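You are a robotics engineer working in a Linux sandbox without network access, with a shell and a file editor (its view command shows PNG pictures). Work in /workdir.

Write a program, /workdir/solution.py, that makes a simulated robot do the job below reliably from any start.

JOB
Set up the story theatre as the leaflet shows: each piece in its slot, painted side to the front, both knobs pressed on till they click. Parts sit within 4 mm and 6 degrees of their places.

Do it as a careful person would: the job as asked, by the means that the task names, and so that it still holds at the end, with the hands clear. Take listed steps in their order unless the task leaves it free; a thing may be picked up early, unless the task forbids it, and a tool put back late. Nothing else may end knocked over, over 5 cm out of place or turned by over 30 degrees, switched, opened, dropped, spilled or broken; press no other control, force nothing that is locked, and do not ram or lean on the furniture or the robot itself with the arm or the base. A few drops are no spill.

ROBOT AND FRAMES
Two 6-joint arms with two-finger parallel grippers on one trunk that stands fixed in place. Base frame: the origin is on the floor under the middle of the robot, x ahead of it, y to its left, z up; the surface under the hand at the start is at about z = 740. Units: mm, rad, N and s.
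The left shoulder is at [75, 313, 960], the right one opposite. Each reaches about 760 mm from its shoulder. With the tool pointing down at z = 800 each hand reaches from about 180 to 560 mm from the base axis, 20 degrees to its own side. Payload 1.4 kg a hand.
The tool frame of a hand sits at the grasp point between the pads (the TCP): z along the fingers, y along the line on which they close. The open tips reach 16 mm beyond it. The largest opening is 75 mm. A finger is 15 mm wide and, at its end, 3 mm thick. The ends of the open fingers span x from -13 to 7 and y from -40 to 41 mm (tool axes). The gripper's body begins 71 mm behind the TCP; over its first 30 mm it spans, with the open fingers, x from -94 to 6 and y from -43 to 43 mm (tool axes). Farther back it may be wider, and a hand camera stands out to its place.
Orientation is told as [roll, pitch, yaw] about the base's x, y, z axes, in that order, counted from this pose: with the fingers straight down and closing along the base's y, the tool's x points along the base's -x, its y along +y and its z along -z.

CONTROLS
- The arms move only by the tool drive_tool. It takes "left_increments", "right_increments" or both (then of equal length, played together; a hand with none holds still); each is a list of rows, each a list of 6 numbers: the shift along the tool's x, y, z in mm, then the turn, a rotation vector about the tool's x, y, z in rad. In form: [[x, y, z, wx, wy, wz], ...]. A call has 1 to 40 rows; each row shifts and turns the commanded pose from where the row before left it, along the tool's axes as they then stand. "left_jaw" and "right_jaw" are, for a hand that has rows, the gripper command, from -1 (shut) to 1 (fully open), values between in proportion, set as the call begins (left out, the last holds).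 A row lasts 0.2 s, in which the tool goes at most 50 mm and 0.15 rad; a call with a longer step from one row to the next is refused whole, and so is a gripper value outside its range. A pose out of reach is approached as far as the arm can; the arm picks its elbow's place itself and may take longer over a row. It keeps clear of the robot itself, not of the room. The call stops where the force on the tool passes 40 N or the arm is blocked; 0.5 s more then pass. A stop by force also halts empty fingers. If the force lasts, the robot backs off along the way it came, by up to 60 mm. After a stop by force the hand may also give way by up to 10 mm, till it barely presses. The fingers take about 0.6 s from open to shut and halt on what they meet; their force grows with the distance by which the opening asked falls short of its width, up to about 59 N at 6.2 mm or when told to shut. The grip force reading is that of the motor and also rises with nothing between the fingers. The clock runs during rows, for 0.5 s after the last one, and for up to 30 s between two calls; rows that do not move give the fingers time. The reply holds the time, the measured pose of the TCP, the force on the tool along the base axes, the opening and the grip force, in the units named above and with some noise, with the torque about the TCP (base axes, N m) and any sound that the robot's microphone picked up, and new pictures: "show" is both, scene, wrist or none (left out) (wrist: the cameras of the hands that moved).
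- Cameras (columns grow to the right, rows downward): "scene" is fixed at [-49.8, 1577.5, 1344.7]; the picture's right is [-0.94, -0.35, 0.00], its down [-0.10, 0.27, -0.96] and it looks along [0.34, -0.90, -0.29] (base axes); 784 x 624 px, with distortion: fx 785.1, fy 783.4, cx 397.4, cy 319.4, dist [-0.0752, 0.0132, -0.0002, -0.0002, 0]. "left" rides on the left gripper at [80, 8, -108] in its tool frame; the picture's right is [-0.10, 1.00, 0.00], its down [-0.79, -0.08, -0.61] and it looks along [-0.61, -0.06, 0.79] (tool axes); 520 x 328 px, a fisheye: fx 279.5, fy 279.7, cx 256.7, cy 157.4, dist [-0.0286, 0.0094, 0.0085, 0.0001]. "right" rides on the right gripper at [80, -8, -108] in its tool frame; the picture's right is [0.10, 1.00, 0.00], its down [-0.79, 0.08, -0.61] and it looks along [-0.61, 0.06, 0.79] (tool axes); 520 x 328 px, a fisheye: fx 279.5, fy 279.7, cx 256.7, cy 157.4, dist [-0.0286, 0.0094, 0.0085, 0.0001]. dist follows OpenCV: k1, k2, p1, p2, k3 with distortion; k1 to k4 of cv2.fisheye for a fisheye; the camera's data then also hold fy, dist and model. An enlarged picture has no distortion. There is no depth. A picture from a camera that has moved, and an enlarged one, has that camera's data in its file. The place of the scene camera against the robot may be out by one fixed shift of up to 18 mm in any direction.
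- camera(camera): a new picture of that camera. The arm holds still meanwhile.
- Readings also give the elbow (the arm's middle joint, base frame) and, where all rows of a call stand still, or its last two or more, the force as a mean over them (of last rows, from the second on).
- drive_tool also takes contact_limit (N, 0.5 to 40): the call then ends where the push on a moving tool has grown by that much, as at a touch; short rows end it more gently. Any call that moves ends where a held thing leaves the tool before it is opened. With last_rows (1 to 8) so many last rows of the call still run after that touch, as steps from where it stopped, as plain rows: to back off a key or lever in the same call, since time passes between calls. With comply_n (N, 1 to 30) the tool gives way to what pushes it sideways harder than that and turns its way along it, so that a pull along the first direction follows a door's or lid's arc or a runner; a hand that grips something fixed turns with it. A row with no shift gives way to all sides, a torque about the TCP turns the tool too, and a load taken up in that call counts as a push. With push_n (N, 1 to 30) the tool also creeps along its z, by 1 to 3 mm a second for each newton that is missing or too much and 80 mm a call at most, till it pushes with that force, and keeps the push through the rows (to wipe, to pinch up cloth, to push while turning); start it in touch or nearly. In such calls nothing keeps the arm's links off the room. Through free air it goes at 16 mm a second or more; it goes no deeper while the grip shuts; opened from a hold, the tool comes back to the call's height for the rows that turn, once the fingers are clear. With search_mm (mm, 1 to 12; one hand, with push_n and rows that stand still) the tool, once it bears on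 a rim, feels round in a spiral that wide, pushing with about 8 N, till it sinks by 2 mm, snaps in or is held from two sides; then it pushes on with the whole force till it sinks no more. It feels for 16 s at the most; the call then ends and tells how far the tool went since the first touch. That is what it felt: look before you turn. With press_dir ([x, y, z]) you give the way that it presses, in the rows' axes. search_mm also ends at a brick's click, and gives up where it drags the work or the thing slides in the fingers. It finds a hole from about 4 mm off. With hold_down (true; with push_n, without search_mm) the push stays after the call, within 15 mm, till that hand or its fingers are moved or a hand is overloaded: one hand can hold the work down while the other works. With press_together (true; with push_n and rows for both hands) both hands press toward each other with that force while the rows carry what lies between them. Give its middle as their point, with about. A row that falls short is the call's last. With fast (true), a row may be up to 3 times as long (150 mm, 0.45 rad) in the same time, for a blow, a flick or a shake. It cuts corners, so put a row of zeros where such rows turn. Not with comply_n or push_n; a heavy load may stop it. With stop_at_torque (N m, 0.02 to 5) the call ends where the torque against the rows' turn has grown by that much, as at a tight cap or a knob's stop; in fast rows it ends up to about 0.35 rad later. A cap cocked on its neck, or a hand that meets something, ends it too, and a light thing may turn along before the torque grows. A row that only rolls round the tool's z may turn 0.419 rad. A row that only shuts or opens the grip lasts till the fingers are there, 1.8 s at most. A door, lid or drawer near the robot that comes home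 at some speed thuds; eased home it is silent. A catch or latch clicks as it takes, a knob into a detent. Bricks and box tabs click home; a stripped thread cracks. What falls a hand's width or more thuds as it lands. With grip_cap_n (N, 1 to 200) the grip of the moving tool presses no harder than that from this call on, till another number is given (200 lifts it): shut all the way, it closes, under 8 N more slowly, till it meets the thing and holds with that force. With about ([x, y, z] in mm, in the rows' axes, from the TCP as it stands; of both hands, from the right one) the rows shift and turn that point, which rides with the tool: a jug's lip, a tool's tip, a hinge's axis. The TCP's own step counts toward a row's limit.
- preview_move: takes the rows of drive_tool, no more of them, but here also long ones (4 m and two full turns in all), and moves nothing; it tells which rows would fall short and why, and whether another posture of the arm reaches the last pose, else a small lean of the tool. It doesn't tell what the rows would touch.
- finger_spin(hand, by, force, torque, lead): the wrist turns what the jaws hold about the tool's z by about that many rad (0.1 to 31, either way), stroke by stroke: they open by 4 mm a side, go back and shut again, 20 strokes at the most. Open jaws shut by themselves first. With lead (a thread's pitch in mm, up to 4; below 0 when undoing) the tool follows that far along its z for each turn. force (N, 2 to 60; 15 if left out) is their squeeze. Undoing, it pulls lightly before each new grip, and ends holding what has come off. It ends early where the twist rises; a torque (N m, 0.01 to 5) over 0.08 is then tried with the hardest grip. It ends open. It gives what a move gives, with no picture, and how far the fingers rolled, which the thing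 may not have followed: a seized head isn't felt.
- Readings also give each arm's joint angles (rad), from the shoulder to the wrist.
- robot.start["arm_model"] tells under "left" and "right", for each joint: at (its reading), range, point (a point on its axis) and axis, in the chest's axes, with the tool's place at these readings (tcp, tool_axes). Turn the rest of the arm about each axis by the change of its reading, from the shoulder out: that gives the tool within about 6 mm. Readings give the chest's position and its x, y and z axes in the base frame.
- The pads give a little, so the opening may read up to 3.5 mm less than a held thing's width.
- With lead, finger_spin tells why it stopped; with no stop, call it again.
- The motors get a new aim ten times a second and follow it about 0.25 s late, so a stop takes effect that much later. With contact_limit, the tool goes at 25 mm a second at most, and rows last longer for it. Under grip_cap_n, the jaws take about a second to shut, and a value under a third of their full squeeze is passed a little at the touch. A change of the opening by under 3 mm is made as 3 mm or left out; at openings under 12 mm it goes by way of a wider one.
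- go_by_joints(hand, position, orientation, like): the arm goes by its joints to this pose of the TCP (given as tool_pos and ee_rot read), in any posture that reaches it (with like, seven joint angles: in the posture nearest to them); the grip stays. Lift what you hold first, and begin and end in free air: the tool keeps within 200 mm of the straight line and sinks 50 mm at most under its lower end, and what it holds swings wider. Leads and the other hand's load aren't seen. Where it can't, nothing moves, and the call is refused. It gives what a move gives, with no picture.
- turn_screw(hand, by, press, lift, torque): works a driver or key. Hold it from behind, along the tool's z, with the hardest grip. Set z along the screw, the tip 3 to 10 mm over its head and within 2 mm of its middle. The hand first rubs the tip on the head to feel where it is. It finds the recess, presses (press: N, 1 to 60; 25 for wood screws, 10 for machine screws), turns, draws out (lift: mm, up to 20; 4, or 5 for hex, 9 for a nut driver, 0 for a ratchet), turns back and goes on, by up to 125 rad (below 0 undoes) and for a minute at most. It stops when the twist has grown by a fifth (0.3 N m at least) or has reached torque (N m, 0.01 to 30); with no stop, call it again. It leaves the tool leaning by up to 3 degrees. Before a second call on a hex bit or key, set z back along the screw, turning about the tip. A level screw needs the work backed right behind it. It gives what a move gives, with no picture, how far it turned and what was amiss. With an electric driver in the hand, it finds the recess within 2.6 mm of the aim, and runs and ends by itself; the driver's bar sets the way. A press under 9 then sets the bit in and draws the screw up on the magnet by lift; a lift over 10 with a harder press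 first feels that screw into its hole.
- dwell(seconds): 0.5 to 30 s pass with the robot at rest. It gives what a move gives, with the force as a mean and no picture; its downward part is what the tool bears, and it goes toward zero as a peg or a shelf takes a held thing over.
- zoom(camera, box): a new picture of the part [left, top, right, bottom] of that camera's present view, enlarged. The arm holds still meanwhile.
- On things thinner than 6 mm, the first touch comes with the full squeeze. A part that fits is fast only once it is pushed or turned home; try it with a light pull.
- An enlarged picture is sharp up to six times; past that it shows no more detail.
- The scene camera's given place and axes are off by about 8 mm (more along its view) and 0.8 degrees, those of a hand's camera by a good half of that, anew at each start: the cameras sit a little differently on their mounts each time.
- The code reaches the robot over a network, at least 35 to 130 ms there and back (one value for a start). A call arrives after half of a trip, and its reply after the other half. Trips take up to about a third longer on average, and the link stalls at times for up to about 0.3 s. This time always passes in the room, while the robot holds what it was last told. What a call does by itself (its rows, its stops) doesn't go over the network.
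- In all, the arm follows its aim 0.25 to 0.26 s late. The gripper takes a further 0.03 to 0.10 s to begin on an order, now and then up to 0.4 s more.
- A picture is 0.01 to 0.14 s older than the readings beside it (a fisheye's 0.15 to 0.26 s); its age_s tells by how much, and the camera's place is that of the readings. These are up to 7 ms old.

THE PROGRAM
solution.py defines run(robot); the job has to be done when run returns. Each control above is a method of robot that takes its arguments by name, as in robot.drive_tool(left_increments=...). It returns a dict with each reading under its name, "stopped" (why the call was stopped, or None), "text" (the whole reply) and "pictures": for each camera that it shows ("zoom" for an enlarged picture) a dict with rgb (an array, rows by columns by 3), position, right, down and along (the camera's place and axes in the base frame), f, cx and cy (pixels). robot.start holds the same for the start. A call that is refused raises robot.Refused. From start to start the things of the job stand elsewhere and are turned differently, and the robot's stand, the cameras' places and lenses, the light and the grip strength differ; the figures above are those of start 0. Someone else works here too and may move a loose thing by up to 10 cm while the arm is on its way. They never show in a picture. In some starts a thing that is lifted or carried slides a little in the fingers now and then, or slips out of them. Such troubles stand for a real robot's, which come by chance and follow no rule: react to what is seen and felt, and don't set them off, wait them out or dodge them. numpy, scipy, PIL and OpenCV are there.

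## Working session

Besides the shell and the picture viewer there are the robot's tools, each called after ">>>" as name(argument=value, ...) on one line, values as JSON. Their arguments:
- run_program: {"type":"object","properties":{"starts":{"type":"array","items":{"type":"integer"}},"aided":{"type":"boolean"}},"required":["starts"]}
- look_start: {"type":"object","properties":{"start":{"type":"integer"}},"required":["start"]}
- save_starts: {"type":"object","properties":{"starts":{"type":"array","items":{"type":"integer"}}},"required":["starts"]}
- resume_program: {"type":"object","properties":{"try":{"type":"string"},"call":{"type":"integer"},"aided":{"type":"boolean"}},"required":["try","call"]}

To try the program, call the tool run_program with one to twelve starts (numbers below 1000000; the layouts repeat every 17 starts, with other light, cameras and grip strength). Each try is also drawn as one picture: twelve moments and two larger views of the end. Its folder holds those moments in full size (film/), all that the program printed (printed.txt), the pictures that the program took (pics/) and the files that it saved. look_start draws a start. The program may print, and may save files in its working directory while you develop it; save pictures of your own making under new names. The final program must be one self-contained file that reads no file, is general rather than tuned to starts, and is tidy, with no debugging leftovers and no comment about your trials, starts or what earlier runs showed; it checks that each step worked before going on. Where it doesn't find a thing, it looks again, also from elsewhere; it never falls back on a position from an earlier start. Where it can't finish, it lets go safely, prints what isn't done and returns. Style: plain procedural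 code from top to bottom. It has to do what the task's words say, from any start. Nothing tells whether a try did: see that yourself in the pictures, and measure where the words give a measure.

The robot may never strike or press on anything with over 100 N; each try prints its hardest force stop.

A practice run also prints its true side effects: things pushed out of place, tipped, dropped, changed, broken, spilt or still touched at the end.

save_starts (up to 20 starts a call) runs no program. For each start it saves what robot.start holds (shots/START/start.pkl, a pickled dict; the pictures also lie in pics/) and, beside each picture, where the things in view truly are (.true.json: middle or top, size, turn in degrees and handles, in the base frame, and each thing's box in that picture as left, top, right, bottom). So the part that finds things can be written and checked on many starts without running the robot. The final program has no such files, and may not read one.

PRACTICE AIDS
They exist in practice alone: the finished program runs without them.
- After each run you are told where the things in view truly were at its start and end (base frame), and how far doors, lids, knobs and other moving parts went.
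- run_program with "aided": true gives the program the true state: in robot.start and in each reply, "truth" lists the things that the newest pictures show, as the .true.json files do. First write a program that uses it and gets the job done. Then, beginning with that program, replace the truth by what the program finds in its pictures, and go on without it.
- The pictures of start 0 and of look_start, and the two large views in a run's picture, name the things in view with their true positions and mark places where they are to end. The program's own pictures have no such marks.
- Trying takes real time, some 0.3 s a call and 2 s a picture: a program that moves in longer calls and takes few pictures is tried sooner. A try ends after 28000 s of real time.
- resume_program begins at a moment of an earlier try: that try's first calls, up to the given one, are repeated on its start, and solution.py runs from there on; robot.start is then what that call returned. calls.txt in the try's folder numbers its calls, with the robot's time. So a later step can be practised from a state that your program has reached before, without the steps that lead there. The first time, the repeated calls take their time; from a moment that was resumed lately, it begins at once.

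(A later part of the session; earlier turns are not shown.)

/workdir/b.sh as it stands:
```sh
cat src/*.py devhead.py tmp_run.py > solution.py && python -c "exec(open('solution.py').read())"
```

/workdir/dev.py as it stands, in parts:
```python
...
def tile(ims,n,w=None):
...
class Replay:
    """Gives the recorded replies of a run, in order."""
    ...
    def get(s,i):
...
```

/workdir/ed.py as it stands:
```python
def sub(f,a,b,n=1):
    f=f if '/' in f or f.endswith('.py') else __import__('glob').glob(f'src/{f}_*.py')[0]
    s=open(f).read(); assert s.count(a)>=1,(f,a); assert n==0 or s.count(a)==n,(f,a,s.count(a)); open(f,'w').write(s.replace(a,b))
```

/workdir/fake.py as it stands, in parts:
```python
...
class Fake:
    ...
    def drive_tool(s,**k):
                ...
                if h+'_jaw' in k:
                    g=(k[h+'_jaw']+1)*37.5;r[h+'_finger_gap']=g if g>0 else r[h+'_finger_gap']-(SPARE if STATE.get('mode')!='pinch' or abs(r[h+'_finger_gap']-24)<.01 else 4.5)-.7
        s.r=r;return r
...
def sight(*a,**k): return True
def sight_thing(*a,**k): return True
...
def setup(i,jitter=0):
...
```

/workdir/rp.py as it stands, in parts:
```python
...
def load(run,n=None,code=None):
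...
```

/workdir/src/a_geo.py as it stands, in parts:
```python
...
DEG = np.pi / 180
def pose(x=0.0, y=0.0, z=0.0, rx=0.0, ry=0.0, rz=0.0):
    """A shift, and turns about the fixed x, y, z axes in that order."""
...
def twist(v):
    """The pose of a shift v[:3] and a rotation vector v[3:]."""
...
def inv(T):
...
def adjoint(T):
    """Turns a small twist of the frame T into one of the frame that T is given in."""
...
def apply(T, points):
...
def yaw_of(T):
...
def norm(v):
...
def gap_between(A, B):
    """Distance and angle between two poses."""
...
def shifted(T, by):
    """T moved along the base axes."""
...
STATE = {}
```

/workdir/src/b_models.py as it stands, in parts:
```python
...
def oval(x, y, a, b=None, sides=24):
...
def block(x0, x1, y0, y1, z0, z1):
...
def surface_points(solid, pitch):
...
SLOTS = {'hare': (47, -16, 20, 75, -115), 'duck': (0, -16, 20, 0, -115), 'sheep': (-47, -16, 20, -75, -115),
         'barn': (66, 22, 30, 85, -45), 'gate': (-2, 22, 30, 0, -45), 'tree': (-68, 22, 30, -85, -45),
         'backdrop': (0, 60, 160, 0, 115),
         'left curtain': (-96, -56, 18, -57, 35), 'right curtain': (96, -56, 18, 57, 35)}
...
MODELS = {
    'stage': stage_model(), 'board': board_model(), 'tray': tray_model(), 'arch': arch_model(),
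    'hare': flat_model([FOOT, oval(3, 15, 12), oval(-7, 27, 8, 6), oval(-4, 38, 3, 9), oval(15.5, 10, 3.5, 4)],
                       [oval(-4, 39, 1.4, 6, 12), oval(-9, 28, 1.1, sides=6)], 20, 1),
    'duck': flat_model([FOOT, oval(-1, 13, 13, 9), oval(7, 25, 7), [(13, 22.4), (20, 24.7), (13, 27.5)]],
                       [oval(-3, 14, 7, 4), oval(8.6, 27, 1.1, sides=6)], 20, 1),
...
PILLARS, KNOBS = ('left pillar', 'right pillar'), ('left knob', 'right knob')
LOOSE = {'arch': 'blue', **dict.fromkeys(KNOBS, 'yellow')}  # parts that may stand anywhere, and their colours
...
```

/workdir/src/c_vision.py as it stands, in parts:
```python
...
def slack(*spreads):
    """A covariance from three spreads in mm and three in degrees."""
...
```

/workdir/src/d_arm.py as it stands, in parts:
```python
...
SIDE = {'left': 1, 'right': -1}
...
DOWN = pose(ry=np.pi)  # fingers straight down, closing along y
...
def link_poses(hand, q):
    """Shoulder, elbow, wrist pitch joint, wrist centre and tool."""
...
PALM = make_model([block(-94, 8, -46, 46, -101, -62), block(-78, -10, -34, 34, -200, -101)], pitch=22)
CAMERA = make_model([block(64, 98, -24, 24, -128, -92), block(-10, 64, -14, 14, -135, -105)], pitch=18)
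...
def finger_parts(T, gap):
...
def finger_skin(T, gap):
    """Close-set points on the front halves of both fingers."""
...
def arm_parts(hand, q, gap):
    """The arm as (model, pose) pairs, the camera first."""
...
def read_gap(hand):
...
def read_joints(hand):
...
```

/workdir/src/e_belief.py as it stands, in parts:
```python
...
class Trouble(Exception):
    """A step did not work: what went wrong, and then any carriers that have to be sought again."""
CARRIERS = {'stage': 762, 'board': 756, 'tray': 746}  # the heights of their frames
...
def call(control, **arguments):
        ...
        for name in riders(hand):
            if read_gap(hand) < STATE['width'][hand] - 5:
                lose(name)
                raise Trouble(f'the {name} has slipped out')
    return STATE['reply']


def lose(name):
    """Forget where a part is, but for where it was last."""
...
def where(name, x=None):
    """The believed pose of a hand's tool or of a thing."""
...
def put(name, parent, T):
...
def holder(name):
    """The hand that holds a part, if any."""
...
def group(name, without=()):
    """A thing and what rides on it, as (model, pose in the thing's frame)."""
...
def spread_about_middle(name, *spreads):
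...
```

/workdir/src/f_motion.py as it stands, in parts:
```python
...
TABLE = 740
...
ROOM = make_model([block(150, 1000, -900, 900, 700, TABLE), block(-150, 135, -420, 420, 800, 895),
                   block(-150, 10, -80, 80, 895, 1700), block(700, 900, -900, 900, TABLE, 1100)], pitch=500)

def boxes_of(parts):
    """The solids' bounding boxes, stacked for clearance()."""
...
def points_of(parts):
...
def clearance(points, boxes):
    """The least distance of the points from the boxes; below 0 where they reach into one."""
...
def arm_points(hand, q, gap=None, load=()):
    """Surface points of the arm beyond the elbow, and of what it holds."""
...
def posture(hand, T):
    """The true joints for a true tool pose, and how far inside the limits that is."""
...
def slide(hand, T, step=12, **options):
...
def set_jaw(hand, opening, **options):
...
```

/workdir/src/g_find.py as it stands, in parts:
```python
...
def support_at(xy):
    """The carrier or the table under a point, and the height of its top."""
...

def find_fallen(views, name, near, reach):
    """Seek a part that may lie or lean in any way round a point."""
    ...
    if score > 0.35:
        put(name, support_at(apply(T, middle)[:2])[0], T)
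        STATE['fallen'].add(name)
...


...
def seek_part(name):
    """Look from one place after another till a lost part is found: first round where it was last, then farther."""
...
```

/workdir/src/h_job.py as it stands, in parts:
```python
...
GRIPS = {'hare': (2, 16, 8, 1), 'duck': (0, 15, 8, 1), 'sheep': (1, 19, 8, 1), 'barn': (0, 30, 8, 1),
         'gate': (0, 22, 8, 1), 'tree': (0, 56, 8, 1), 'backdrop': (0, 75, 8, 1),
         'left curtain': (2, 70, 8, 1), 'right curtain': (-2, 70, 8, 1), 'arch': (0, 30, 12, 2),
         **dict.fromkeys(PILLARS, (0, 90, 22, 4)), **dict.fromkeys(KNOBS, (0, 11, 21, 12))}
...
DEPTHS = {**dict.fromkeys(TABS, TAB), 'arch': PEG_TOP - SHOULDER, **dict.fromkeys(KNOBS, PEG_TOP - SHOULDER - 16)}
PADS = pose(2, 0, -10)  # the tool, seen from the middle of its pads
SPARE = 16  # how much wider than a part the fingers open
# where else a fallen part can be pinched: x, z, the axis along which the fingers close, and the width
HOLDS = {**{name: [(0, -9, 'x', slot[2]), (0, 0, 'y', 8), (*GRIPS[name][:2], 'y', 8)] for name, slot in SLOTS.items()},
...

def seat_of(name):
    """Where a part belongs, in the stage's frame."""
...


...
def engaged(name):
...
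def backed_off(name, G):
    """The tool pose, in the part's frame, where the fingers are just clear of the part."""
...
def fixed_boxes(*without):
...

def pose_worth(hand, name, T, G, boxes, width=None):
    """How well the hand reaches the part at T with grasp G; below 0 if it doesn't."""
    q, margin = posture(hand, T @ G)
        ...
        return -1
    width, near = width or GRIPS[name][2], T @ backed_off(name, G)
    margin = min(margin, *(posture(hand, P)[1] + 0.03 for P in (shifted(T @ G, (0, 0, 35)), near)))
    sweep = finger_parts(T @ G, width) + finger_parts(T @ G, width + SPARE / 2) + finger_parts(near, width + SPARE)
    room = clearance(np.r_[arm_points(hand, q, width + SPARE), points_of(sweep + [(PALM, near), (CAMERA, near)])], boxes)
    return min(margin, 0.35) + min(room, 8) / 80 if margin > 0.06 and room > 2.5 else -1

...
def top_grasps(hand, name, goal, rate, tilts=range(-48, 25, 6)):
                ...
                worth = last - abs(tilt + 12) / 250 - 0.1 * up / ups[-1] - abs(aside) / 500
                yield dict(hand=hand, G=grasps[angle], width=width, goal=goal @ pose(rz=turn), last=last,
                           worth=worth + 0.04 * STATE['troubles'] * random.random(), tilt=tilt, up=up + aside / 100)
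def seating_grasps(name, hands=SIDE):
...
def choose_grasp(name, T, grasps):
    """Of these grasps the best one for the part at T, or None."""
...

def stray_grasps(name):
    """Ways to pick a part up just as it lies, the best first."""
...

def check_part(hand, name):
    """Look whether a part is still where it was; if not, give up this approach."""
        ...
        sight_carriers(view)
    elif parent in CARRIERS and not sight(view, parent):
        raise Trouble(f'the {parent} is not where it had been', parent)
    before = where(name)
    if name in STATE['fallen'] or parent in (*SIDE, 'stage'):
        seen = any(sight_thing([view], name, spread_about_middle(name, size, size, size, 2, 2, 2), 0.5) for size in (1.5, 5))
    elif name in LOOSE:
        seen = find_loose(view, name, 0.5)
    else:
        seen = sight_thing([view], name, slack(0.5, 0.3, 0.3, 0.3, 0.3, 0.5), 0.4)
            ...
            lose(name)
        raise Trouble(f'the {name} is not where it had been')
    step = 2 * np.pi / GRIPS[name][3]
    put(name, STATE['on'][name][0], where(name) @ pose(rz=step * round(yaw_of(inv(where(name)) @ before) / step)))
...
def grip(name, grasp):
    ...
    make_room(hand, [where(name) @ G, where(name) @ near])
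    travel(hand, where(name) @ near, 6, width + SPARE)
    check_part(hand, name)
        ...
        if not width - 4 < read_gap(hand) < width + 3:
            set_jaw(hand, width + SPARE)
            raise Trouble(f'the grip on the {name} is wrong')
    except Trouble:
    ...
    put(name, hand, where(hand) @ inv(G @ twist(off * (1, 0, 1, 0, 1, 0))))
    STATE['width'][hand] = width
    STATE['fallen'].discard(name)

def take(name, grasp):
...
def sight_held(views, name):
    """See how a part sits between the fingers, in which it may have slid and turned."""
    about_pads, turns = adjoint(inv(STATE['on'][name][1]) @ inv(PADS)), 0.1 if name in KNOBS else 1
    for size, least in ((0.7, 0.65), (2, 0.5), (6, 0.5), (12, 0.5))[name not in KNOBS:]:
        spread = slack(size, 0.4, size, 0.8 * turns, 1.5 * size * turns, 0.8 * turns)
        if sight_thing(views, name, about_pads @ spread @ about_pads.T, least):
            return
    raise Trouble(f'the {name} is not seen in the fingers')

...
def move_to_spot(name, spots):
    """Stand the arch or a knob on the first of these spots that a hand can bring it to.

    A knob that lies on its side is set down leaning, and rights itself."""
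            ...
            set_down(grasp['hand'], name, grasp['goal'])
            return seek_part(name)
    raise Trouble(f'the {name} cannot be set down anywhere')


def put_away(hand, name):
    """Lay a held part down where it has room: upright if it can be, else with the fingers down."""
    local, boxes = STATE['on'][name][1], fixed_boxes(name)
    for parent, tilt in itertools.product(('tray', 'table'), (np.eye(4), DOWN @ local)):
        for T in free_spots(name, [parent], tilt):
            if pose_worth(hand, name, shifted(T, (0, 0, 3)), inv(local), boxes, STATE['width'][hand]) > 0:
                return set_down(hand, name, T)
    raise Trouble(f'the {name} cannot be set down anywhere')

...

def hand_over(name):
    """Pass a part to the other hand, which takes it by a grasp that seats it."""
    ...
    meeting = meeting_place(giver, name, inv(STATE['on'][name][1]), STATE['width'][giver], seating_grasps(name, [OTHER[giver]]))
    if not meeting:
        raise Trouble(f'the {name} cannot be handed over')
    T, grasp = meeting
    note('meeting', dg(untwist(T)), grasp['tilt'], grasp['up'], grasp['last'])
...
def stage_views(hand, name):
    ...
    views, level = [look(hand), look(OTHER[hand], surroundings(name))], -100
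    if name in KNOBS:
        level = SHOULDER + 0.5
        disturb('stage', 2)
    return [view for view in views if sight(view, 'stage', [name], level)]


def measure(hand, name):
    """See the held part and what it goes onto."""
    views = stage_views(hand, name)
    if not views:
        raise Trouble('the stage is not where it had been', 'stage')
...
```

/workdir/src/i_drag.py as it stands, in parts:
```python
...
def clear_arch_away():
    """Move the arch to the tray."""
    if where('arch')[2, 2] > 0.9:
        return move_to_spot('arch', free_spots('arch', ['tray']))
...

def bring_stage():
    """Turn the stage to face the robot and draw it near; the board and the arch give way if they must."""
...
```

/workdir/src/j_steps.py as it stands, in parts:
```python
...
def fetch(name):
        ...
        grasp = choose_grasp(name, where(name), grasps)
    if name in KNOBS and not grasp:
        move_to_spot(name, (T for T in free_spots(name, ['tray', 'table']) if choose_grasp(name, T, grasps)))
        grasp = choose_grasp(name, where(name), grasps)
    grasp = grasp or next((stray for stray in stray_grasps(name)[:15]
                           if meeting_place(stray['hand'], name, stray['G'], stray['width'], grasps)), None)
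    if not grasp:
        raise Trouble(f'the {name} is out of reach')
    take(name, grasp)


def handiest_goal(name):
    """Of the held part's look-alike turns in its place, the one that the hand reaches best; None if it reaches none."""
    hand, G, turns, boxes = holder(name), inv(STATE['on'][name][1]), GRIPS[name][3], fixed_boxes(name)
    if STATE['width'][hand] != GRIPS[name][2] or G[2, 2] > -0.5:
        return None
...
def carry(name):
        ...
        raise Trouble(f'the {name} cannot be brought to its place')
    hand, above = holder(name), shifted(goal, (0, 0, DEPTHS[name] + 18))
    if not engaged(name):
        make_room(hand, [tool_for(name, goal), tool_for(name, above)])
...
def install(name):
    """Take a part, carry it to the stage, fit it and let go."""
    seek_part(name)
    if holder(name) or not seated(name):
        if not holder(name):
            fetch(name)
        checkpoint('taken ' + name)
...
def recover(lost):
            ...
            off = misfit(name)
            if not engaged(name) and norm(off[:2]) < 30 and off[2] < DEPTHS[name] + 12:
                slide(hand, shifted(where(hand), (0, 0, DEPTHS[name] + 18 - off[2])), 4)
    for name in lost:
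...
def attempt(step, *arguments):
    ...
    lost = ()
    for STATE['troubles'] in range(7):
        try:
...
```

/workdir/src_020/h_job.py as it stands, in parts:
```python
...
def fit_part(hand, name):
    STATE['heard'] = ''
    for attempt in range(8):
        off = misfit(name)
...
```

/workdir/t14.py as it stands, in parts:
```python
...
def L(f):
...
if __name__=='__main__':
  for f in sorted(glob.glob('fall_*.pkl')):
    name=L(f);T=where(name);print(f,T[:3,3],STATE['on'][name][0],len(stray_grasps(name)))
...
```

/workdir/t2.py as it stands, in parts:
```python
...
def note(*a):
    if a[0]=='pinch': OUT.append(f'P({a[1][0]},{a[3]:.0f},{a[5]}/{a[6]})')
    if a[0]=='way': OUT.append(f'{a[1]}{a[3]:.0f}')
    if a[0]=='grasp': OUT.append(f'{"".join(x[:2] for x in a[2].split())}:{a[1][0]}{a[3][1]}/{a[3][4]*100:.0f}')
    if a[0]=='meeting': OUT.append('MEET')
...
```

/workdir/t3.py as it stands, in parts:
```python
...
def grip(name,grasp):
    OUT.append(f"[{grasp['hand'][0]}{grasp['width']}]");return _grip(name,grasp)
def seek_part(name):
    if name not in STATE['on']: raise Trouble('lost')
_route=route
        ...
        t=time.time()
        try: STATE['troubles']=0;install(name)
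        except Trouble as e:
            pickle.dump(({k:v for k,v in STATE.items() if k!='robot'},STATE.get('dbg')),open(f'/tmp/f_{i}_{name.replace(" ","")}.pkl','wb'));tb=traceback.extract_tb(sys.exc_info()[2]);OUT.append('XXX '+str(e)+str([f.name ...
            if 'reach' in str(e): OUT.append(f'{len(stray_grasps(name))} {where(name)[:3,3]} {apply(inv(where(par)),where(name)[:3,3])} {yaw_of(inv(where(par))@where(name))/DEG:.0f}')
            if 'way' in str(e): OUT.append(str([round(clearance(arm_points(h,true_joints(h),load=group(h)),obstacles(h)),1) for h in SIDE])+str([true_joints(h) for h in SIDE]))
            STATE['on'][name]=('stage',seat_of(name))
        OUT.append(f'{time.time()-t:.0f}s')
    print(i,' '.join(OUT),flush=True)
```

```bash
cd /workdir && cat > t15.py <<'EOF'
from dev import *
import re
for d in sorted(glob.glob('runs/02*')):
    s,rec=pickle.load(open(d+'/rec.pkl','rb'));last=-9
    for i,(n,k,r) in enumerate(rec):
        t=r.get('text','')
        if 'out of reach' in t:
            if i-last>3:
                l=[x for x in t.split('\n') if 'out of reach' in x][0];h=l.split()[0];STATE['reply']=r;q=read_joints(h);P=link_poses(h,q)
                print(d[5:],i,h,q,'elbow',P[1][:3,3].round(),'pitch',P[2][:3,3].round(),'wrist',P[3][:3,3].round(),'cam',apply(P[4],(80,0,-108)).round(),'tcp',P[4][:3,3].round(),re.findall(r"row \d+: ([^;]*)",l)[:1], round(float(clearance(points_of(arm_parts(h,q,75)[:4]+arm_parts(h,q,75)[5:]),boxes_of([(ROOM,np.eye(4))])))))
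            last=i
EOF
python t15.py
```

```text
020_start36 464 left [ 0.28  0.59  1.96  0.74 -0.28 -1.65] elbow [ 220.  345. 1180.] pitch [ 399.  396. 1010.] wrist [388. 393. 936.] cam [356. 491. 846.] tcp [367. 383. 766.] ["the arm can't take that pose from this posture"] 3
020_start40 655 left [-0.05 -0.24  2.53  0.61 -0.57  0.01] elbow [  18.  302. 1217.] pitch [ 241.  291. 1099.] wrist [ 258.  290. 1027.] cam [147. 263. 952.] tcp [243. 201. 881.] ["the arm would meet the robot's body"] 27
021_start45 79 right [ 0.93 -0.88  2.36  1.13 -0.21 -0.25] elbow [ -50. -447. 1128.] pitch [  93. -256. 1210.] wrist [ 116. -226. 1146.] cam [  58. -273. 1031.] tcp [ 163. -204.  982.] ["the arm would meet the robot's body"] 68
021_start46 138 left [-0.38  0.12  2.57  0.34 -0.23 -1.16] elbow [ 107.  281. 1222.] pitch [ 258.  221. 1029.] wrist [266. 218. 956.] cam [265. 323. 868.] tcp [269. 218. 784.] ["the arm can't take that pose from this posture"] 26
021_start48 84 right [-0.65  0.16  2.32  1.15  0.84  0.33] elbow [ 110. -338. 1221.] pitch [ 268. -456. 1064.] wrist [ 240. -435.  999.] cam [ 141. -340.  994.] tcp [ 234. -287.  912.] ["the arm would meet the robot's body"] 52
021_start48 94 right [-0.64  0.16  2.33  1.14  0.85  0.32] elbow [ 110. -337. 1221.] pitch [ 267. -456. 1063.] wrist [ 240. -435.  998.] cam [ 142. -339.  993.] tcp [ 235. -286.  911.] ["the arm would meet the robot's body"] 52
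021_start50 301 left [ 0.77 -0.39  2.32  1.28 -0.83 -0.23] elbow [   2.  243. 1204.] pitch [ 181.  418. 1174.] wrist [ 178.  414. 1100.] cam [ 105.  310. 1049.] tcp [221. 295. 984.] ["the arm would meet the robot's body"] 75
```

```bash
cd /workdir && awk -F'[][]' '$2>=246 && $2<=290' runs/021_start50/log.txt | grep -v guess | cut -c1-120 | head -48; python - <<'EOF'
from dev import *
ims=[]
for run,n,kind,j in (('021_start47',135,'zoom',0),('021_start47',135,'zoom',1),('021_start48',66,'zoom',0),('021_start50',247,'camera',0),('021_start50',270,'camera',0),('021_start50',283,'camera',0)):
    R=Replay('runs/'+run);k=[i for i in range(n,min(n+10,len(R.rec))) if R.rec[i][0]==kind][j]
    ims.append(list(R.get(k)['pictures'].values())[0]['rgb'][:,:,::-1])
cv2.imwrite('v/a.png',np.vstack([tile(ims[:3],3,400),tile(ims[3:],3,400)]))
EOF
```

```text
[248] wider r tray 6 0.5 0.49 [-0.05  0.05 -0.  ]
[248] wider r tray 3 0.5 0.58 [ 2.06 -2.4  -0.  ]
[248] sight r tray 0.5
[248] TROUBLE the tray is not where it had been
[250] sight r board 0.0
[250] sight r stage 0.0
[250] sight r tray 0.86
[250] grasp right left knob [0.24, -36, 3.0, 0.4, 0.4]
[253] wider r tray 6 0.58 0.65 [ 0.18 -0.26 -0.  ]
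[253] wider r tray 3 0.58 0.58 [0.17 0.58 0.  ]
[253] sight r tray 0.58
[253] loose r left knob 0.78 0.85 0.94 [ 418.53 -219.58  745.81]
[255] wider r tray 6 0.6 0.78 [-0.02  0.23  0.  ]
[255] sight r tray 0.78
[255] loose r left knob 0.83 1.0 0.94 [ 418.46 -219.32  746.43]
[256] at grasp [-0.95 -0.09  0.99 -0.26 -0.59  0.08]
[257] shut 19.2 [-0.77  0.1   0.86 -0.18 -0.59  0.03]
[258] lifted [ 1.86  1.59 -3.61] 19.2 None
[258] checkpoint taken left knob
[262] DROPPED left knob
[263] TROUBLE the left knob has slipped out
[263] checkpoint seek left knob
[265] sight r board 0.0
[265] sight r stage 0.83
[265] wider r tray 6 0.7 0.71 [ 1.06 -1.   -0.  ]
[265] wider r tray 3 0.7 0.71 [-0.35 -0.03 -0.  ]
[265] sight r tray 0.7
[265] loose r left knob 0.57 0.5 1.0 [ 470.98 -102.64  746.  ]
[268] sight r board 0.0
[268] sight r stage 0.93
[268] sight r tray 0.84
[268] loose r left knob 1.0 0.64 1.0 [ 473.98 -102.81  746.04]
[268] grasp right left knob [0.27, -36, 3.0, 0.4, 0.39]
[271] sight r tray 0.74
[271] loose r left knob 0.3 0.0 1.0 [ 475.84 -100.84  745.88]
[271] TROUBLE the left knob is not where it had been
[271] checkpoint seek left knob
[274] sight r board 0.0
[274] sight r stage 0.87
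[274] wider r tray 6 0.52 0.78 [0.08 0.07 0.  ]
[274] sight r tray 0.78
[274] loose r left knob 0.67 0.5 1.0 [ 442.72 -169.34  746.01]
[277] sight r board 0.0
[277] wider r stage 6 0.58 0.87 [-0.05 -0.07  0.  ]
[277] sight r stage 0.87
[277] wider r tray 6 0.42 0.79 [0.06 0.04 0.  ]
[277] sight r tray 0.79
[277] loose r left knob 0.93 0.58 1.0 [ 441.01 -173.71  745.98]
```

View /workdir/v/a.png

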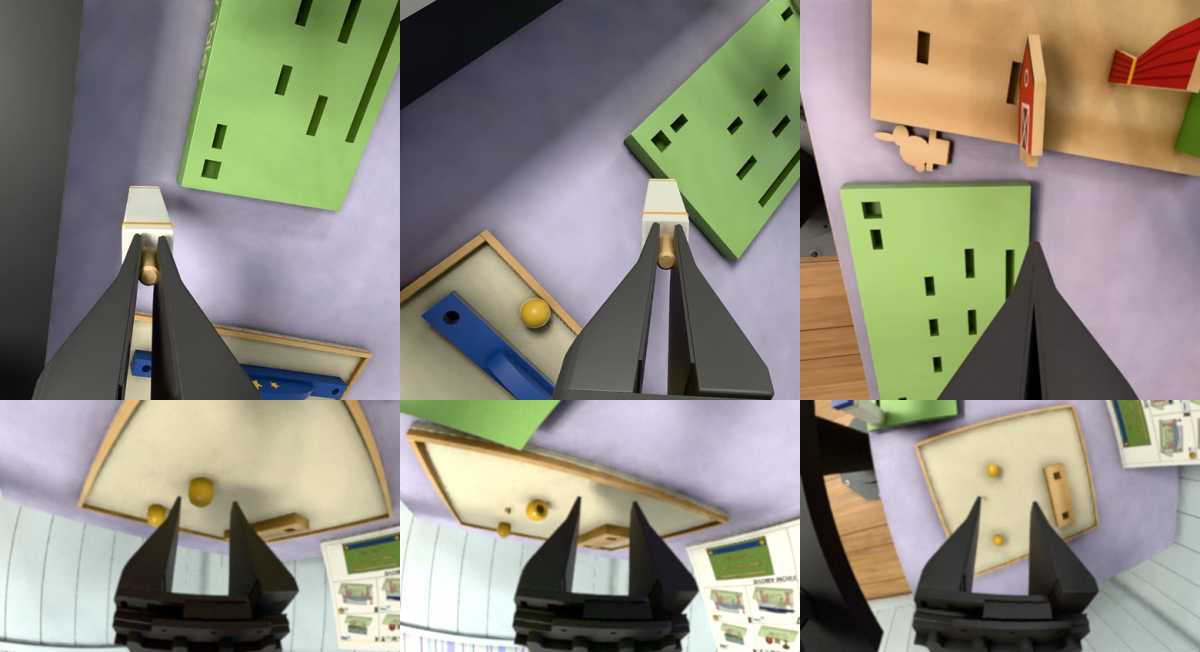

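```bash
cd /workdir && python - <<'EOF'
from ed import sub
import re
s=open('src/h_job.py').read()
a=s.index("# where else a fallen part can be pinched");b=s.index("def seat_of")
s=s[:a].rstrip('\n')+'\n\n\n'+s[b:]
a=s.index("def stray_grasps");b=s.index("def check_part")
s=s[:a]+'''def holds(name):
    """Where a part can be pinched at all: frames with y along the line of closing, and the width there."""
    model = MODELS[name]
    if name in PILLARS:
        return [(pose(z=z, rz=turn), 22) for z in (15, 40, 62) for turn in (0, np.pi / 2)]
    if name == 'arch':
        return [(pose(x, 0, 8, rx=turn), width) for x in (-100, 100) for turn, width in ((np.pi / 2, 16), (0, 22))]
    outline = np.concatenate([surface_points(solid, 1) for solid in model['solids']])[:, ::2]
    ends = [outline[(outline @ way).argmax()] - 7 * np.array(way) for way in oval(0, 0, 1, sides=8)]
    found = [(pose(x, 0, z), 8) for x, z in ends]
    for angle in np.arange(0, np.pi, 15 * DEG):
        along, across = (outline @ pose(rz=angle)[:2, :2]).T
        for at in np.arange(across.min() + 3, across.max() - 3, 6):
            strips = [along[np.abs(across - at - aside) < 6] for aside in (0, -2, 2)]
            ends = np.array([(strip.min(), strip.max()) for strip in strips])
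            if np.ptp(ends, axis=0).max() < 1.1 and 5 < np.ptp(ends[0]) < 60:
                found.append((pose(ry=-angle) @ pose(ends[0].mean(), 0, at, rz=np.pi / 2), np.ptp(ends[0])))
    return found


def stray_grasps(name):
    """Ways to pick a part up just as it lies, the best first."""
    boxes, own, T, options = fixed_boxes(name), boxes_of(group(name)), shifted(where(name), (0, 0, 1.5)), []
    skin = KDTree(np.concatenate([surface_points(solid, 1.5) for solid in MODELS[name]['solids']]))
    random = np.random.default_rng(STATE['troubles'])
    for (hold, width), turn, flip in itertools.product(holds(name), range(0, 360, 15), (0, np.pi)):
        tips = hold @ pose(ry=turn * DEG) @ pose(rz=flip)
        slant = math.acos(np.clip(-(T @ tips)[2, 2], -1, 1))
        for hand in SIDE if slant < 65 * DEG else ():
            for depth, spare in itertools.product((8, 5, 2.8, 1, 1 - 5 * math.sin(slant)), (SPARE, 9)):
                G = tips @ pose(z=depth - 16)
                if apply(T @ G, (0, 0, 16))[2] < support_at(apply(T @ G, (0, 0, 16))[:2])[1] + 2.5:
                    continue
                worth = pose_worth(hand, name, T, G, boxes, (width, width + spare))
                if worth > 0 and skin.query(finger_skin(G, width + 4), distance_upper_bound=2)[0].min() > 1.4 and \\
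                        clearance(points_of([(PALM, G), (CAMERA, G)]), own) > 8:
                    worth += min(depth, 4) / 20 + spare / 100 - slant / 4 + 0.05 * STATE['troubles'] * random.random()
                    options.append(dict(hand=hand, G=G, width=width, opening=width + spare, worth=worth))
                    break
    return sorted(options, key=lambda grasp: -grasp['worth'])


'''+s[b:]
open('src/h_job.py','w').write(s)
sub('h','''def pose_worth(hand, name, T, G, boxes, width=None):
    """How well the hand reaches the part at T with grasp G; below 0 if it doesn't."""''','''def pose_worth(hand, name, T, G, boxes, gaps=None):
    """How well the hand reaches the part at T with grasp G, shut and open to these gaps; below 0 if it doesn't."""''')
sub('h','''    width, near = width or GRIPS[name][2], T @ backed_off(name, G)
    margin = min(margin, *(posture(hand, P)[1] + 0.03 for P in (shifted(T @ G, (0, 0, 35)), near)))
    sweep = finger_parts(T @ G, width) + finger_parts(T @ G, width + SPARE / 2) + finger_parts(near, width + SPARE)
    room = clearance(np.r_[arm_points(hand, q, width + SPARE), points_of(sweep + [(PALM, near), (CAMERA, near)])], boxes)
''','''    (width, opening), near = gaps or (GRIPS[name][2], GRIPS[name][2] + SPARE), T @ backed_off(name, G)
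    margin = min(margin, *(posture(hand, P)[1] + 0.03 for P in (shifted(T @ G, (0, 0, 50)), near)))
    sweep = finger_parts(T @ G, width) + finger_parts(T @ G, (width + opening) / 2) + finger_parts(near, opening)
    room = clearance(np.r_[arm_points(hand, q, opening), points_of(sweep + [(PALM, near), (CAMERA, near)])], boxes)
''')
sub('h',"width=width, goal=goal @ pose(rz=turn), last=last,","width=width, opening=width + SPARE, goal=goal @ pose(rz=turn), last=last,")
sub('h',"travel(hand, where(name) @ near, 6, width + SPARE)","travel(hand, where(name) @ near, 6, grasp['opening'])")
sub('h','''            set_jaw(hand, width + SPARE)
            raise''','''            set_jaw(hand, grasp['opening'])
            raise''')
sub('h',"    STATE['width'][hand] = width\n","    STATE['width'][hand] = read_gap(hand) + 1\n")
sub('j',"    if STATE['width'][hand] != GRIPS[name][2] or G[2, 2] > -0.5:","    if abs(STATE['width'][hand] - GRIPS[name][2]) > 4 or G[2, 2] > -0.5:")
sub('h','''    elif parent in CARRIERS and not sight(view, parent):
''','''    elif parent in CARRIERS and not sight(view, parent) and name not in LOOSE:
''')
sub('h','''        seen = any(sight_thing([view], name, spread_about_middle(name, size, size, size, 2, 2, 2), 0.5) for size in (1.5, 5))
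''','''        seen = any(sight_thing([view], name, spread_about_middle(name, size, size, size, 2, 2, 2), 0.5) for size in (1.5, 5))
        if not holder(name):
            put(name, parent, at_rest(name, where(name)))
''')
sub('h','''        raise Trouble(f'the {name} is not where it had been')
    step''','''        raise Trouble(f'the {name} is not where it had been', *{parent} & set(CARRIERS))
    step''')
sub('h','''    about_pads, turns = adjoint(inv(STATE['on'][name][1]) @ inv(PADS)), 0.1 if name in KNOBS else 1
    for size, least in ((0.7, 0.65), (2, 0.5), (6, 0.5), (12, 0.5))[name not in KNOBS:]:
        spread = slack(size, 0.4, size, 0.8 * turns, 1.5 * size * turns, 0.8 * turns)
        if sight_thing(views, name, about_pads @ spread @ about_pads.T, least):
            return
''','''    (hand, local), turns = STATE['on'][name], 0.1 if name in KNOBS else 1
    downward = -where(hand)[2, :3] * (1, 0, 1)
    for size, slid, least in ((0.7, 0, 0.65), (2, 0, 0.5), (6, 0, 0.5), (12, 0, 0.5), (7, 18, 0.6), (7, 32, 0.6),
                              (7, 46, 0.6))[name not in KNOBS:]:
        STATE['on'][name] = hand, shifted(local, slid * downward)
        about_pads = adjoint(inv(STATE['on'][name][1]) @ inv(PADS))
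        spread = slack(size, 0.4, size, 0.8 * turns, 1.5 * size * turns, 0.8 * turns)
        if sight_thing(views, name, about_pads @ spread @ about_pads.T, least):
            return
    STATE['on'][name] = hand, local
''')
sub('h','''    """Lay a held part down where it has room: upright if it can be, else with the fingers down."""
    local, boxes = STATE['on'][name][1], fixed_boxes(name)
    for parent, tilt in itertools.product(('tray', 'table'), (np.eye(4), DOWN @ local)):
        for T in free_spots(name, [parent], tilt):
            if pose_worth(hand, name, shifted(T, (0, 0, 3)), inv(local), boxes, STATE['width'][hand]) > 0:
                return set_down(hand, name, T)
''','''    """Lay a held part down where it has room, on the side that keeps the fingers pointing down."""
    G, boxes, width = inv(STATE['on'][name][1]), fixed_boxes(name), STATE['width'][hand]
    sides = [pose(rx=a * DEG, ry=b * DEG) for a, b in ((0, 0), (90, 0), (-90, 0), (0, 90), (0, -90))]
    for tilt in sorted(sides, key=lambda side: (side @ G)[2, 2])[:2]:
        for T in free_spots(name, ['tray'] if name == 'arch' else ['tray', 'table'], tilt):
            for turned in (T, T @ inv(tilt) @ pose(rz=np.pi) @ tilt):
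                if pose_worth(hand, name, shifted(turned, (0, 0, 4)), G, boxes, (width, width + SPARE)) > 0.2:
                    return set_down(hand, name, turned)
''')
sub('h','''    if not meeting:
        raise''','''    if not meeting:
        put_away(giver, name)
        raise''')
sub('g','''def find_fallen(''','''def at_rest(name, T):
    """A seen pose made to lie level and on what is under it, if it nearly does."""
    model, up = MODELS[name], T[2, :3]
    middle = pose(*(model['low'] + model['high']) / 2)
    if np.abs(up).max() > math.cos(5 * DEG):
        T = T @ middle @ twist(np.r_[0, 0, 0, np.cross(np.round(up), up)]) @ inv(middle)
    above = min(point[2] - support_at(point[:2])[1] for point in apply(T, model['points']))
    return shifted(T, (0, 0, -above * (abs(above) < 5)))


def find_fallen(''')
sub('g',"put(name, support_at(apply(T, middle)[:2])[0], T)","put(name, support_at(apply(T, middle)[:2])[0], at_rest(name, T))")
sub('e','''            if read_gap(hand) < STATE['width'][hand] - 5:
                lose(name)
                raise Trouble(f'the {name} has slipped out')
''','''            if read_gap(hand) < STATE['width'][hand] - 5:
                STATE['width'][hand] = read_gap(hand) + 1
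                if read_gap(hand) < 4:
                    lose(name)
                raise Trouble(f'the {name} has slipped')
''')
sub('f','''block(700, 900, -900, 900, TABLE, 1100)], pitch=500)''','''block(700, 900, -900, 900, TABLE, 1100),
                   block(0, 125, 240, 360, 895, 1100), block(0, 125, -360, -240, 895, 1100)], pitch=500)''')
sub('j','''    grasp = grasp or next((stray for stray in stray_grasps(name)[:15]
                           if meeting_place(stray['hand'], name, stray['G'], stray['width'], grasps)), None)
    if not grasp:
        raise''','''    if not grasp and name not in KNOBS:
        strays = stray_grasps(name)
        passable = (stray for stray in strays[:60] if meeting_place(stray['hand'], name, stray['G'], stray['width'], grasps))
        grasp = next(itertools.chain(passable, strays), None)
    if not grasp:
        lose(name)
        raise''')
sub('j',"(0, 0, DEPTHS[name] + 18))\n    if not","(0, 0, DEPTHS[name] + 35))\n    if not")
sub('j','''    measure(hand, name)


def check_seat''','''    planned = tool_for(name, goal)
    measure(hand, name)
    distance, angle = gap_between(planned, tool_for(name, goal))
    if distance > 10 or angle > 8 * DEG:
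        raise Trouble(f'the {name} has slid in the fingers')


def check_seat''')
sub('j','''            if not engaged(name) and norm(off[:2]) < 30 and off[2] < DEPTHS[name] + 12:
                slide(hand, shifted(where(hand), (0, 0, DEPTHS[name] + 18 - off[2])), 4)''','''            if not engaged(name) and norm(off[:2]) < 40 and off[2] < DEPTHS[name] + 25:
                slide(hand, shifted(where(hand), (0, 0, DEPTHS[name] + 35 - off[2])), 4)''')
sub('j',"range(7)","range(8)")
EOF
sh b.sh; cat > t16.py <<'EOF'
__name__='x';exec(open('t14.py').read())
print({n:len(holds(n)) for n in SLOTS})
for f in sorted(glob.glob('fall_*.pkl')):
    name=L(f);put(name,STATE['on'][name][0],at_rest(name,where(name)));t=time.time();st=stray_grasps(name);t1=time.time()-t;gr=seating_grasps(name)
    ok=next((i for i,s in enumerate(st[:60]) if meeting_place(s['hand'],name,s['G'],s['width'],gr)),None)
    print(f,where(name)[2,3].round(1),len(st),ok,[(s['hand'][0],round(s['width']),round(s['opening']-s['width']),round(s['worth'],2),apply(s['G'],(0,0,16)).round()) for s in st[:1]+st[ok or 0:][:1]],round(t1),round(time.time()-t))
EOF
python t16.py
```

```text
{'hare': 34, 'duck': 42, 'sheep': 39, 'barn': 23, 'gate': 39, 'tree': 58, 'backdrop': 8, 'left curtain': 43, 'right curtain': 43}
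fall_46_backdrop.pkl 766.0 0 None [] 0 1
fall_46_tree.pkl 760.0 0 None [] 3 3
fall_48_hare.pkl 742.3 0 None [] 1 1
fall_48_left_curtain.pkl 760.0 17 None [('l', 41, 16, 0.86, array([  6.,   8., 115.])), ('l', 41, 16, 0.86, array([  6.,   8., 115.]))] 3 5
fall_49_duck.pkl 760.0 37 13 [('l', 44, 16, np.float32(0.72), array([ 8.,  3., 10.])), ('l', 40, 16, np.float64(0.5), array([15.,  1.,  6.]))] 2 3
fall_49_tree.pkl 760.0 206 1 [('l', 53, 16, np.float32(0.73), array([-9., -3., 73.])), ('l', 38, 16, np.float32(0.73), array([-3., -3., -6.]))] 4 4
```

```bash
cd /workdir && python - <<'EOF'
from ed import sub
sub('g','''def support_at(xy):
    """The carrier or the table under a point, and the height of its top."""''','''def support_at(xy):
    """The carrier or the table under a point, and the height of its top; a carrier's very rim doesn't count."""''')
sub('g',"< MODELS[name]['high'][:2]).all():","< MODELS[name]['high'][:2] - 4).all():")
EOF
sh b.sh; python t16.py | grep hare.pkl;  python - <<'EOF'
from ed import sub
sub('t3.py',"""            if 'reach' in str(e): OUT.append(f'{len(stray_grasps(name))} {where(name)[:3,3]} {apply(inv(where(par)),where(name)[:3,3])} {yaw_of(inv(where(par))@where(name))/DEG:.0f}')
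""","")
sub('t3.py',"""        try: STATE['troubles']=0;install(name)
""","""        try:
            STATE['troubles']=0
            try: install(name)
            except Trouble as e:
                if 'reach' in str(e): raise
                OUT.append('RETRY '+str(e)[-20:]);STATE['troubles']=1;install(name)
""")
sub('t3.py',"""    if name not in STATE['on']: raise Trouble('lost')""","""    if name not in STATE['on']: T=STATE['lost'][name];put(name,support_at(T[:2,3])[0],at_rest(name,T));STATE['fallen'].add(name)""")
sub('t3.py',"""[{grasp['hand'][0]}{grasp['width']}]""","""[{grasp['hand'][0]}{grasp['width']:.0f}]""")
sub('fake.py',"""r[h+'_finger_gap']-(SPARE if STATE.get('mode')!='pinch' or abs(r[h+'_finger_gap']-24)<.01 else 4.5)-.7""","""STATE['w']-.7 if STATE.get('mode')!='pinch' else r[h+'_finger_gap']-(SPARE if abs(r[h+'_finger_gap']-24)<.01 else 4.5)-.7""")
open('fake.py','a').write('''_g0=grip
def grip(name,grasp):
    STATE['w']=grasp['width'];return _g0(name,grasp)
''')
EOF
export OMP_NUM_THREADS=1 OPENBLAS_NUM_THREADS=1; python3 t3.py "[0,4]" > /tmp/o0 2>&1 & python3 t3.py "[1,9]" > /tmp/o1 2>&1; wait; cat /tmp/o0 /tmp/o1 | grep "XXX\|RETRY\|SHORT\|Error" | cut -c1-170
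```

```text
fall_48_hare.pkl 744.0 3 None [('l', 59, 16, np.float32(0.58), array([-2., -1., 18.])), ('l', 59, 16, np.float32(0.58), array([-2., -1., 18.]))] 2 2
   left knob stage l-12/38 RETRY be set down anywhere l-18/37 XXX the left knob cannot be set down anywhere['fetch', 'move_to_spot'] 39s 
   right knob tray r-12/39 RETRY be set down anywhere r-12/38 XXX the right knob cannot be set down anywhere['fetch', 'move_to_spot'] 51s
   right knob tray r-12/39 RETRY be set down anywhere r-12/38 XXX the right knob cannot be set down anywhere['fetch', 'move_to_spot'] 52s
```

```bash
cd /workdir && python - <<'EOF'
from ed import sub
sub('h','''    if name == 'arch':
        return [(pose(x, 0, 8''','''    if name in KNOBS:
        return [(pose(z=10, rz=turn * DEG), 21) for turn in range(0, 180, 30)] + [(pose(z=11, rx=np.pi / 2), 22)]
    if name == 'arch':
        return [(pose(x, 0, 8''')
sub('h','''    """Stand the arch or a knob on the first of these spots that a hand can bring it to.
''','''    """Stand the arch or a knob on the first of these spots that a hand can bring it to; tells whether there was one.
''')
sub('h','''            return seek_part(name)
    raise Trouble(f'the {name} cannot be set down anywhere')
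''','''            seek_part(name)
            return True
    return False
''')
sub('h','''def hand_over(name):''','''def take_as_it_lies(name, grasps=()):
    """Pick a part up in any way; if it can be, so that the other hand can take it over by one of these grasps."""
    strays = stray_grasps(name)
    if not strays:
        lose(name)
        raise Trouble(f'the {name} is out of reach')
    take(name, next((stray for stray in strays[:60]
                     if meeting_place(stray['hand'], name, stray['G'], stray['width'], grasps)), strays[0]))


def hand_over(name):''')
s=open('src/j_steps.py').read()
a=s.index("    if name in KNOBS and not grasp:");b=s.index("def handiest_goal")
s=s[:a]+'''    if name in KNOBS and not grasp:
        move_to_spot(name, (T for T in free_spots(name, ['tray', 'table']) if choose_grasp(name, T, grasps)))
        grasp = choose_grasp(name, where(name), grasps)
    if grasp:
        take(name, grasp)
    else:
        take_as_it_lies(name, grasps)


'''+s[b:]
open('src/j_steps.py','w').write(s)
s=open('src/i_drag.py').read()
a=s.index("    if where('arch')[2, 2] > 0.9:");b=s.index("def bring_stage")
s=s[:a]+'''    if not move_to_spot('arch', free_spots('arch', ['tray'])):
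        take_as_it_lies('arch')
        empty_hands()
        seek_part('arch')


'''+s[b:]
open('src/i_drag.py','w').write(s)
sub('t2.py',"""    if a[0]=='grasp': OUT""","""    if a[0]=='grasp' and (a[3][4]<.3 or abs(a[3][1])>35): OUT""")
sub('t2.py',"""    if a[0]=='pinch': OUT.append(f'P({a[1][0]},{a[3]:.0f},{a[5]}/{a[6]})')
""","")
EOF
printf '\n\ndef run(robot):\n    dev_run(robot, main)\n' > tmp_run.py; sh b.sh; sh par.sh t2.py | grep -v "^The theatre"
```

```text
0 stage25 board25 ba:l-24/24 board18 | 309 129 634 18
1 stage22 sh:r-36/44 ba:l-42/44 | 289 117 615 17
2 ar:r-36/45 stage22 board22 board11 | 307 129 640 18
3 stage22 ha:r-42/42 board22 board22 | 309 125 628 21
4 stage17 board22 ba:l-30/25 board4 | 308 129 627 17
5 stage38 ba:l0/12 board29 board29 | 298 125 619 16
6 stage21 board22 board22 | 294 125 592 16
7 stage14 ba:l-12/25 board22 board22 | 299 125 619 18
8 board25 stage23 board25 board3 | 323 133 658 22
9 stage22 board22 board22 | 316 129 650 22
10 stage21 board22 ba:l-12/28 board22 lepi:r-42/39 | 301 125 626 21
11 board25 board25 stage19 board22 ba:l-18/13 board-12 lepi:r-48/22 SHORT(np.float64(-0.06), array([1.05, 1.31, 0.24, 1.  , 0.31, 0.43]), ['insert_tab', 'shift_aim', 'press']) SHORT(-0.07, array([1.06, 1.32, 0.24, 1.  , 0.3 , 0.42]), ['push_to_wall', 'shift_aim', 'press']) lekn:l-42/39 | 315 133 673 17
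12 stage19 board22 ba:l18/16 board3 ripi:r-36/39 | 294 125 610 18
13 stage21 board22 board22 | 306 125 639 20
14 stage14 board23 board23 | 300 125 609 19
15 stage19 board26 ba:l-24/20 board26 | 304 125 648 25
16 stage14 board22 ba:l-12/27 board22 lepi:r-36/39 lekn:r-36/40 | 302 125 615 19
```

```bash
cd /workdir && cat > t17.py <<'EOF'
exec(open('fake.py').read())
_cg=choose_grasp
def choose_grasp(name,T,grasps):
    r=_cg(name,T,grasps)
    if r and (r['last']<.3 or abs(r['tilt'])>35):
        boxes=fixed_boxes(name);print(' ',name,T[:3,3].round(),round(yaw_of(T)/DEG),'goal',r['goal'][:3,3].round(),'chosen',r['hand'],r['tilt'],r['up'],round(r['first'],2),round(r['last'],2),'q',posture(r['hand'],r['goal']@r['G'])[0])
        for g in sorted(grasps,key=lambda g:-g['worth'])[:3]:
            q,m=posture(g['hand'],T@g['G']);print('     ',g['hand'],g['tilt'],g['up'],round(g['last'],2),'first',round(float(pose_worth(g['hand'],name,T,g['G'],boxes)),2),round(m,2),q)
    return r
def survey(): pass
for i in eval(sys.argv[1]):
    print(i);rb=setup(i);_sb=start_belief;start_belief=lambda r:None;main(rb);start_belief=_sb
EOF
export OMP_NUM_THREADS=1 OPENBLAS_NUM_THREADS=1; python3 t17.py "[1,3,4]" > /tmp/o0 2>&1 & python3 t17.py "[11,12,15]" > /tmp/o1 2>&1; wait; cat /tmp/o0 /tmp/o1 | grep -v "^The"
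```

```text
1
  sheep [229. 279. 756.] -84 goal [314. -40. 762.] chosen right -36 0.0 0.43 0.44 q [0.64 0.39 2.27 0.08 0.49 0.83]
      left -12 0.0 0.44 first -1.0 0.32 [-0.16 -0.05  2.74  0.4  -0.2  -1.3 ]
      right -12 0.0 0.44 first -1.0 -0.6 [1.29 1.45 0.24 1.26 0.08 0.38]
      left -6 0.0 0.44 first -1.0 0.34 [-0.26 -0.02  2.71  0.41 -0.1  -1.2 ]
  backdrop [466. 228. 756.] -84 goal [390. -87. 762.] chosen left -42 12.0 0.45 0.44 q [-0.74  0.63  1.59  0.37 -0.52 -0.68]
      right -24 0.0 0.37 first -1.0 -0.96 [0.88 1.37 0.24 1.23 0.29 0.75]
      right -30 0.3 0.41 first -1.0 -0.58 [0.82 1.37 0.24 1.17 0.39 0.78]
      right -18 0.0 0.31 first -1.0 -1.15 [0.9  1.37 0.24 1.3  0.22 0.75]
3
  hare [234. 332. 756.] -100 goal [314. -19. 762.] chosen right -42 0.0 0.22 0.42 q [ 0.65  0.42  2.3  -0.07  0.56  0.78]
      left -12 0.0 0.44 first -1.0 0.16 [ 0.15  0.01  2.7   0.5  -0.2  -1.9 ]
      right -12 0.0 0.44 first -1.0 -1.1 [1.3  1.47 0.24 1.23 0.02 0.09]
      left -18 0.0 0.44 first -1.0 0.05 [ 0.25  0.06  2.65  0.56 -0.29 -2.01]
4
  backdrop [487. 320. 756.] -85 goal [421. -64. 762.] chosen left -30 -0.3 0.22 0.25 q [-0.66  0.72  1.41  0.67 -0.41 -0.84]
      right -42 12.0 0.44 first -1.0 -1.2 [0.89 1.41 0.24 0.92 0.48 0.62]
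      right -24 0.0 0.31 first -1.0 -1.78 [0.94 1.4  0.24 1.18 0.27 0.67]
      right -18 0.0 0.24 first -1.0 -1.98 [0.96 1.4  0.24 1.26 0.2  0.68]
11
  backdrop [490. 428. 756.] -85 goal [461. 122. 762.] chosen left -18 0.0 0.19 0.13 q [-0.39  0.67  1.45  0.9  -0.29 -1.17]
      left -24 0.0 0.18 first -1.0 0.19 [ 0.36  0.85  1.17  1.25 -0.4  -1.87]
      left -42 12.0 0.27 first -1.0 -0.03 [ 0.47  1.03  0.88  1.56 -0.67 -2.07]
      left -18 0.0 0.13 first 0.19 0.24 [ 0.32  0.81  1.23  1.18 -0.31 -1.82]
  left pillar [ 599. -220.  760.] -104 goal [345. 244. 762.] chosen right -48 0.0 0.45 0.22 q [1.   0.92 1.14 0.32 0.42 0.41]
      left -12 0.0 0.4 first -1.0 -2.21 [-0.77  1.37  0.24  1.42 -0.18 -1.03]
      left -12 0.0 0.38 first -1.0 -2.17 [-0.76  1.37  0.24  1.35  0.1   0.51]
      left -12 0.0 0.38 first -1.0 -2.36 [-0.77  1.38  0.24  1.7  -0.1  -2.63]
  left knob [ 464. -186.  746.] -104 goal [345. 244. 903.] chosen left -42 3.0 0.38 0.39 q [ 0.08 -0.17  2.29  0.66 -0.65 -1.  ]
      left -12 0.0 0.39 first -1.0 -0.88 [-0.88  1.49  0.24  1.22 -0.08 -0.4 ]
      left -12 0.0 0.39 first -1.0 -0.87 [-0.88  1.49  0.24  1.21  0.02  0.11]
      left -12 0.0 0.39 first -1.0 -0.91 [-0.88  1.49  0.24  1.29 -0.17 -0.92]
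12
  backdrop [494. 320. 756.] -85 goal [466. -40. 762.] chosen left 18 -0.8 0.21 0.16 q [-0.39  0.72  1.46  0.83 -0.29  1.98]
      right -42 12.0 0.27 first -1.0 -1.25 [0.88 1.41 0.24 0.92 0.49 0.63]
      right -42 12.3 0.3 first -1.0 -1.06 [0.85 1.4  0.24 0.94 0.51 0.66]
      right -30 0.3 0.2 first -1.0 -1.42 [0.88 1.4  0.24 1.11 0.36 0.7 ]
  right pillar [ 615. -450.  760.] -85 goal [ 350. -162.  762.] chosen right -36 0.0 0.45 0.39 q [0.23 0.18 2.16 0.64 0.61 1.29]
      right -12 0.0 0.41 first -1.0 -0.61 [-0.26  1.32  0.24  1.66  0.2   1.92]
      right -12 0.0 0.39 first -1.0 -0.47 [-0.26  1.31  0.24  1.39  0.07  0.34]
      right -12 0.0 0.39 first -1.0 -0.74 [-0.27  1.32  0.24  1.78 -0.07 -2.8 ]
15
  backdrop [487. 320. 756.] -85 goal [431.   7. 762.] chosen left -24 0.0 0.34 0.2 q [-0.61  0.71  1.39  0.79 -0.34 -0.92]
      left -42 12.0 0.4 first -1.0 0.27 [ 0.25  0.76  1.35  1.17 -0.72 -1.79]
      right -42 12.3 0.43 first -1.0 -1.0 [0.86 1.4  0.24 0.94 0.5  0.65]
      right -42 12.0 0.37 first -1.0 -1.2 [0.89 1.41 0.24 0.92 0.48 0.62]
```

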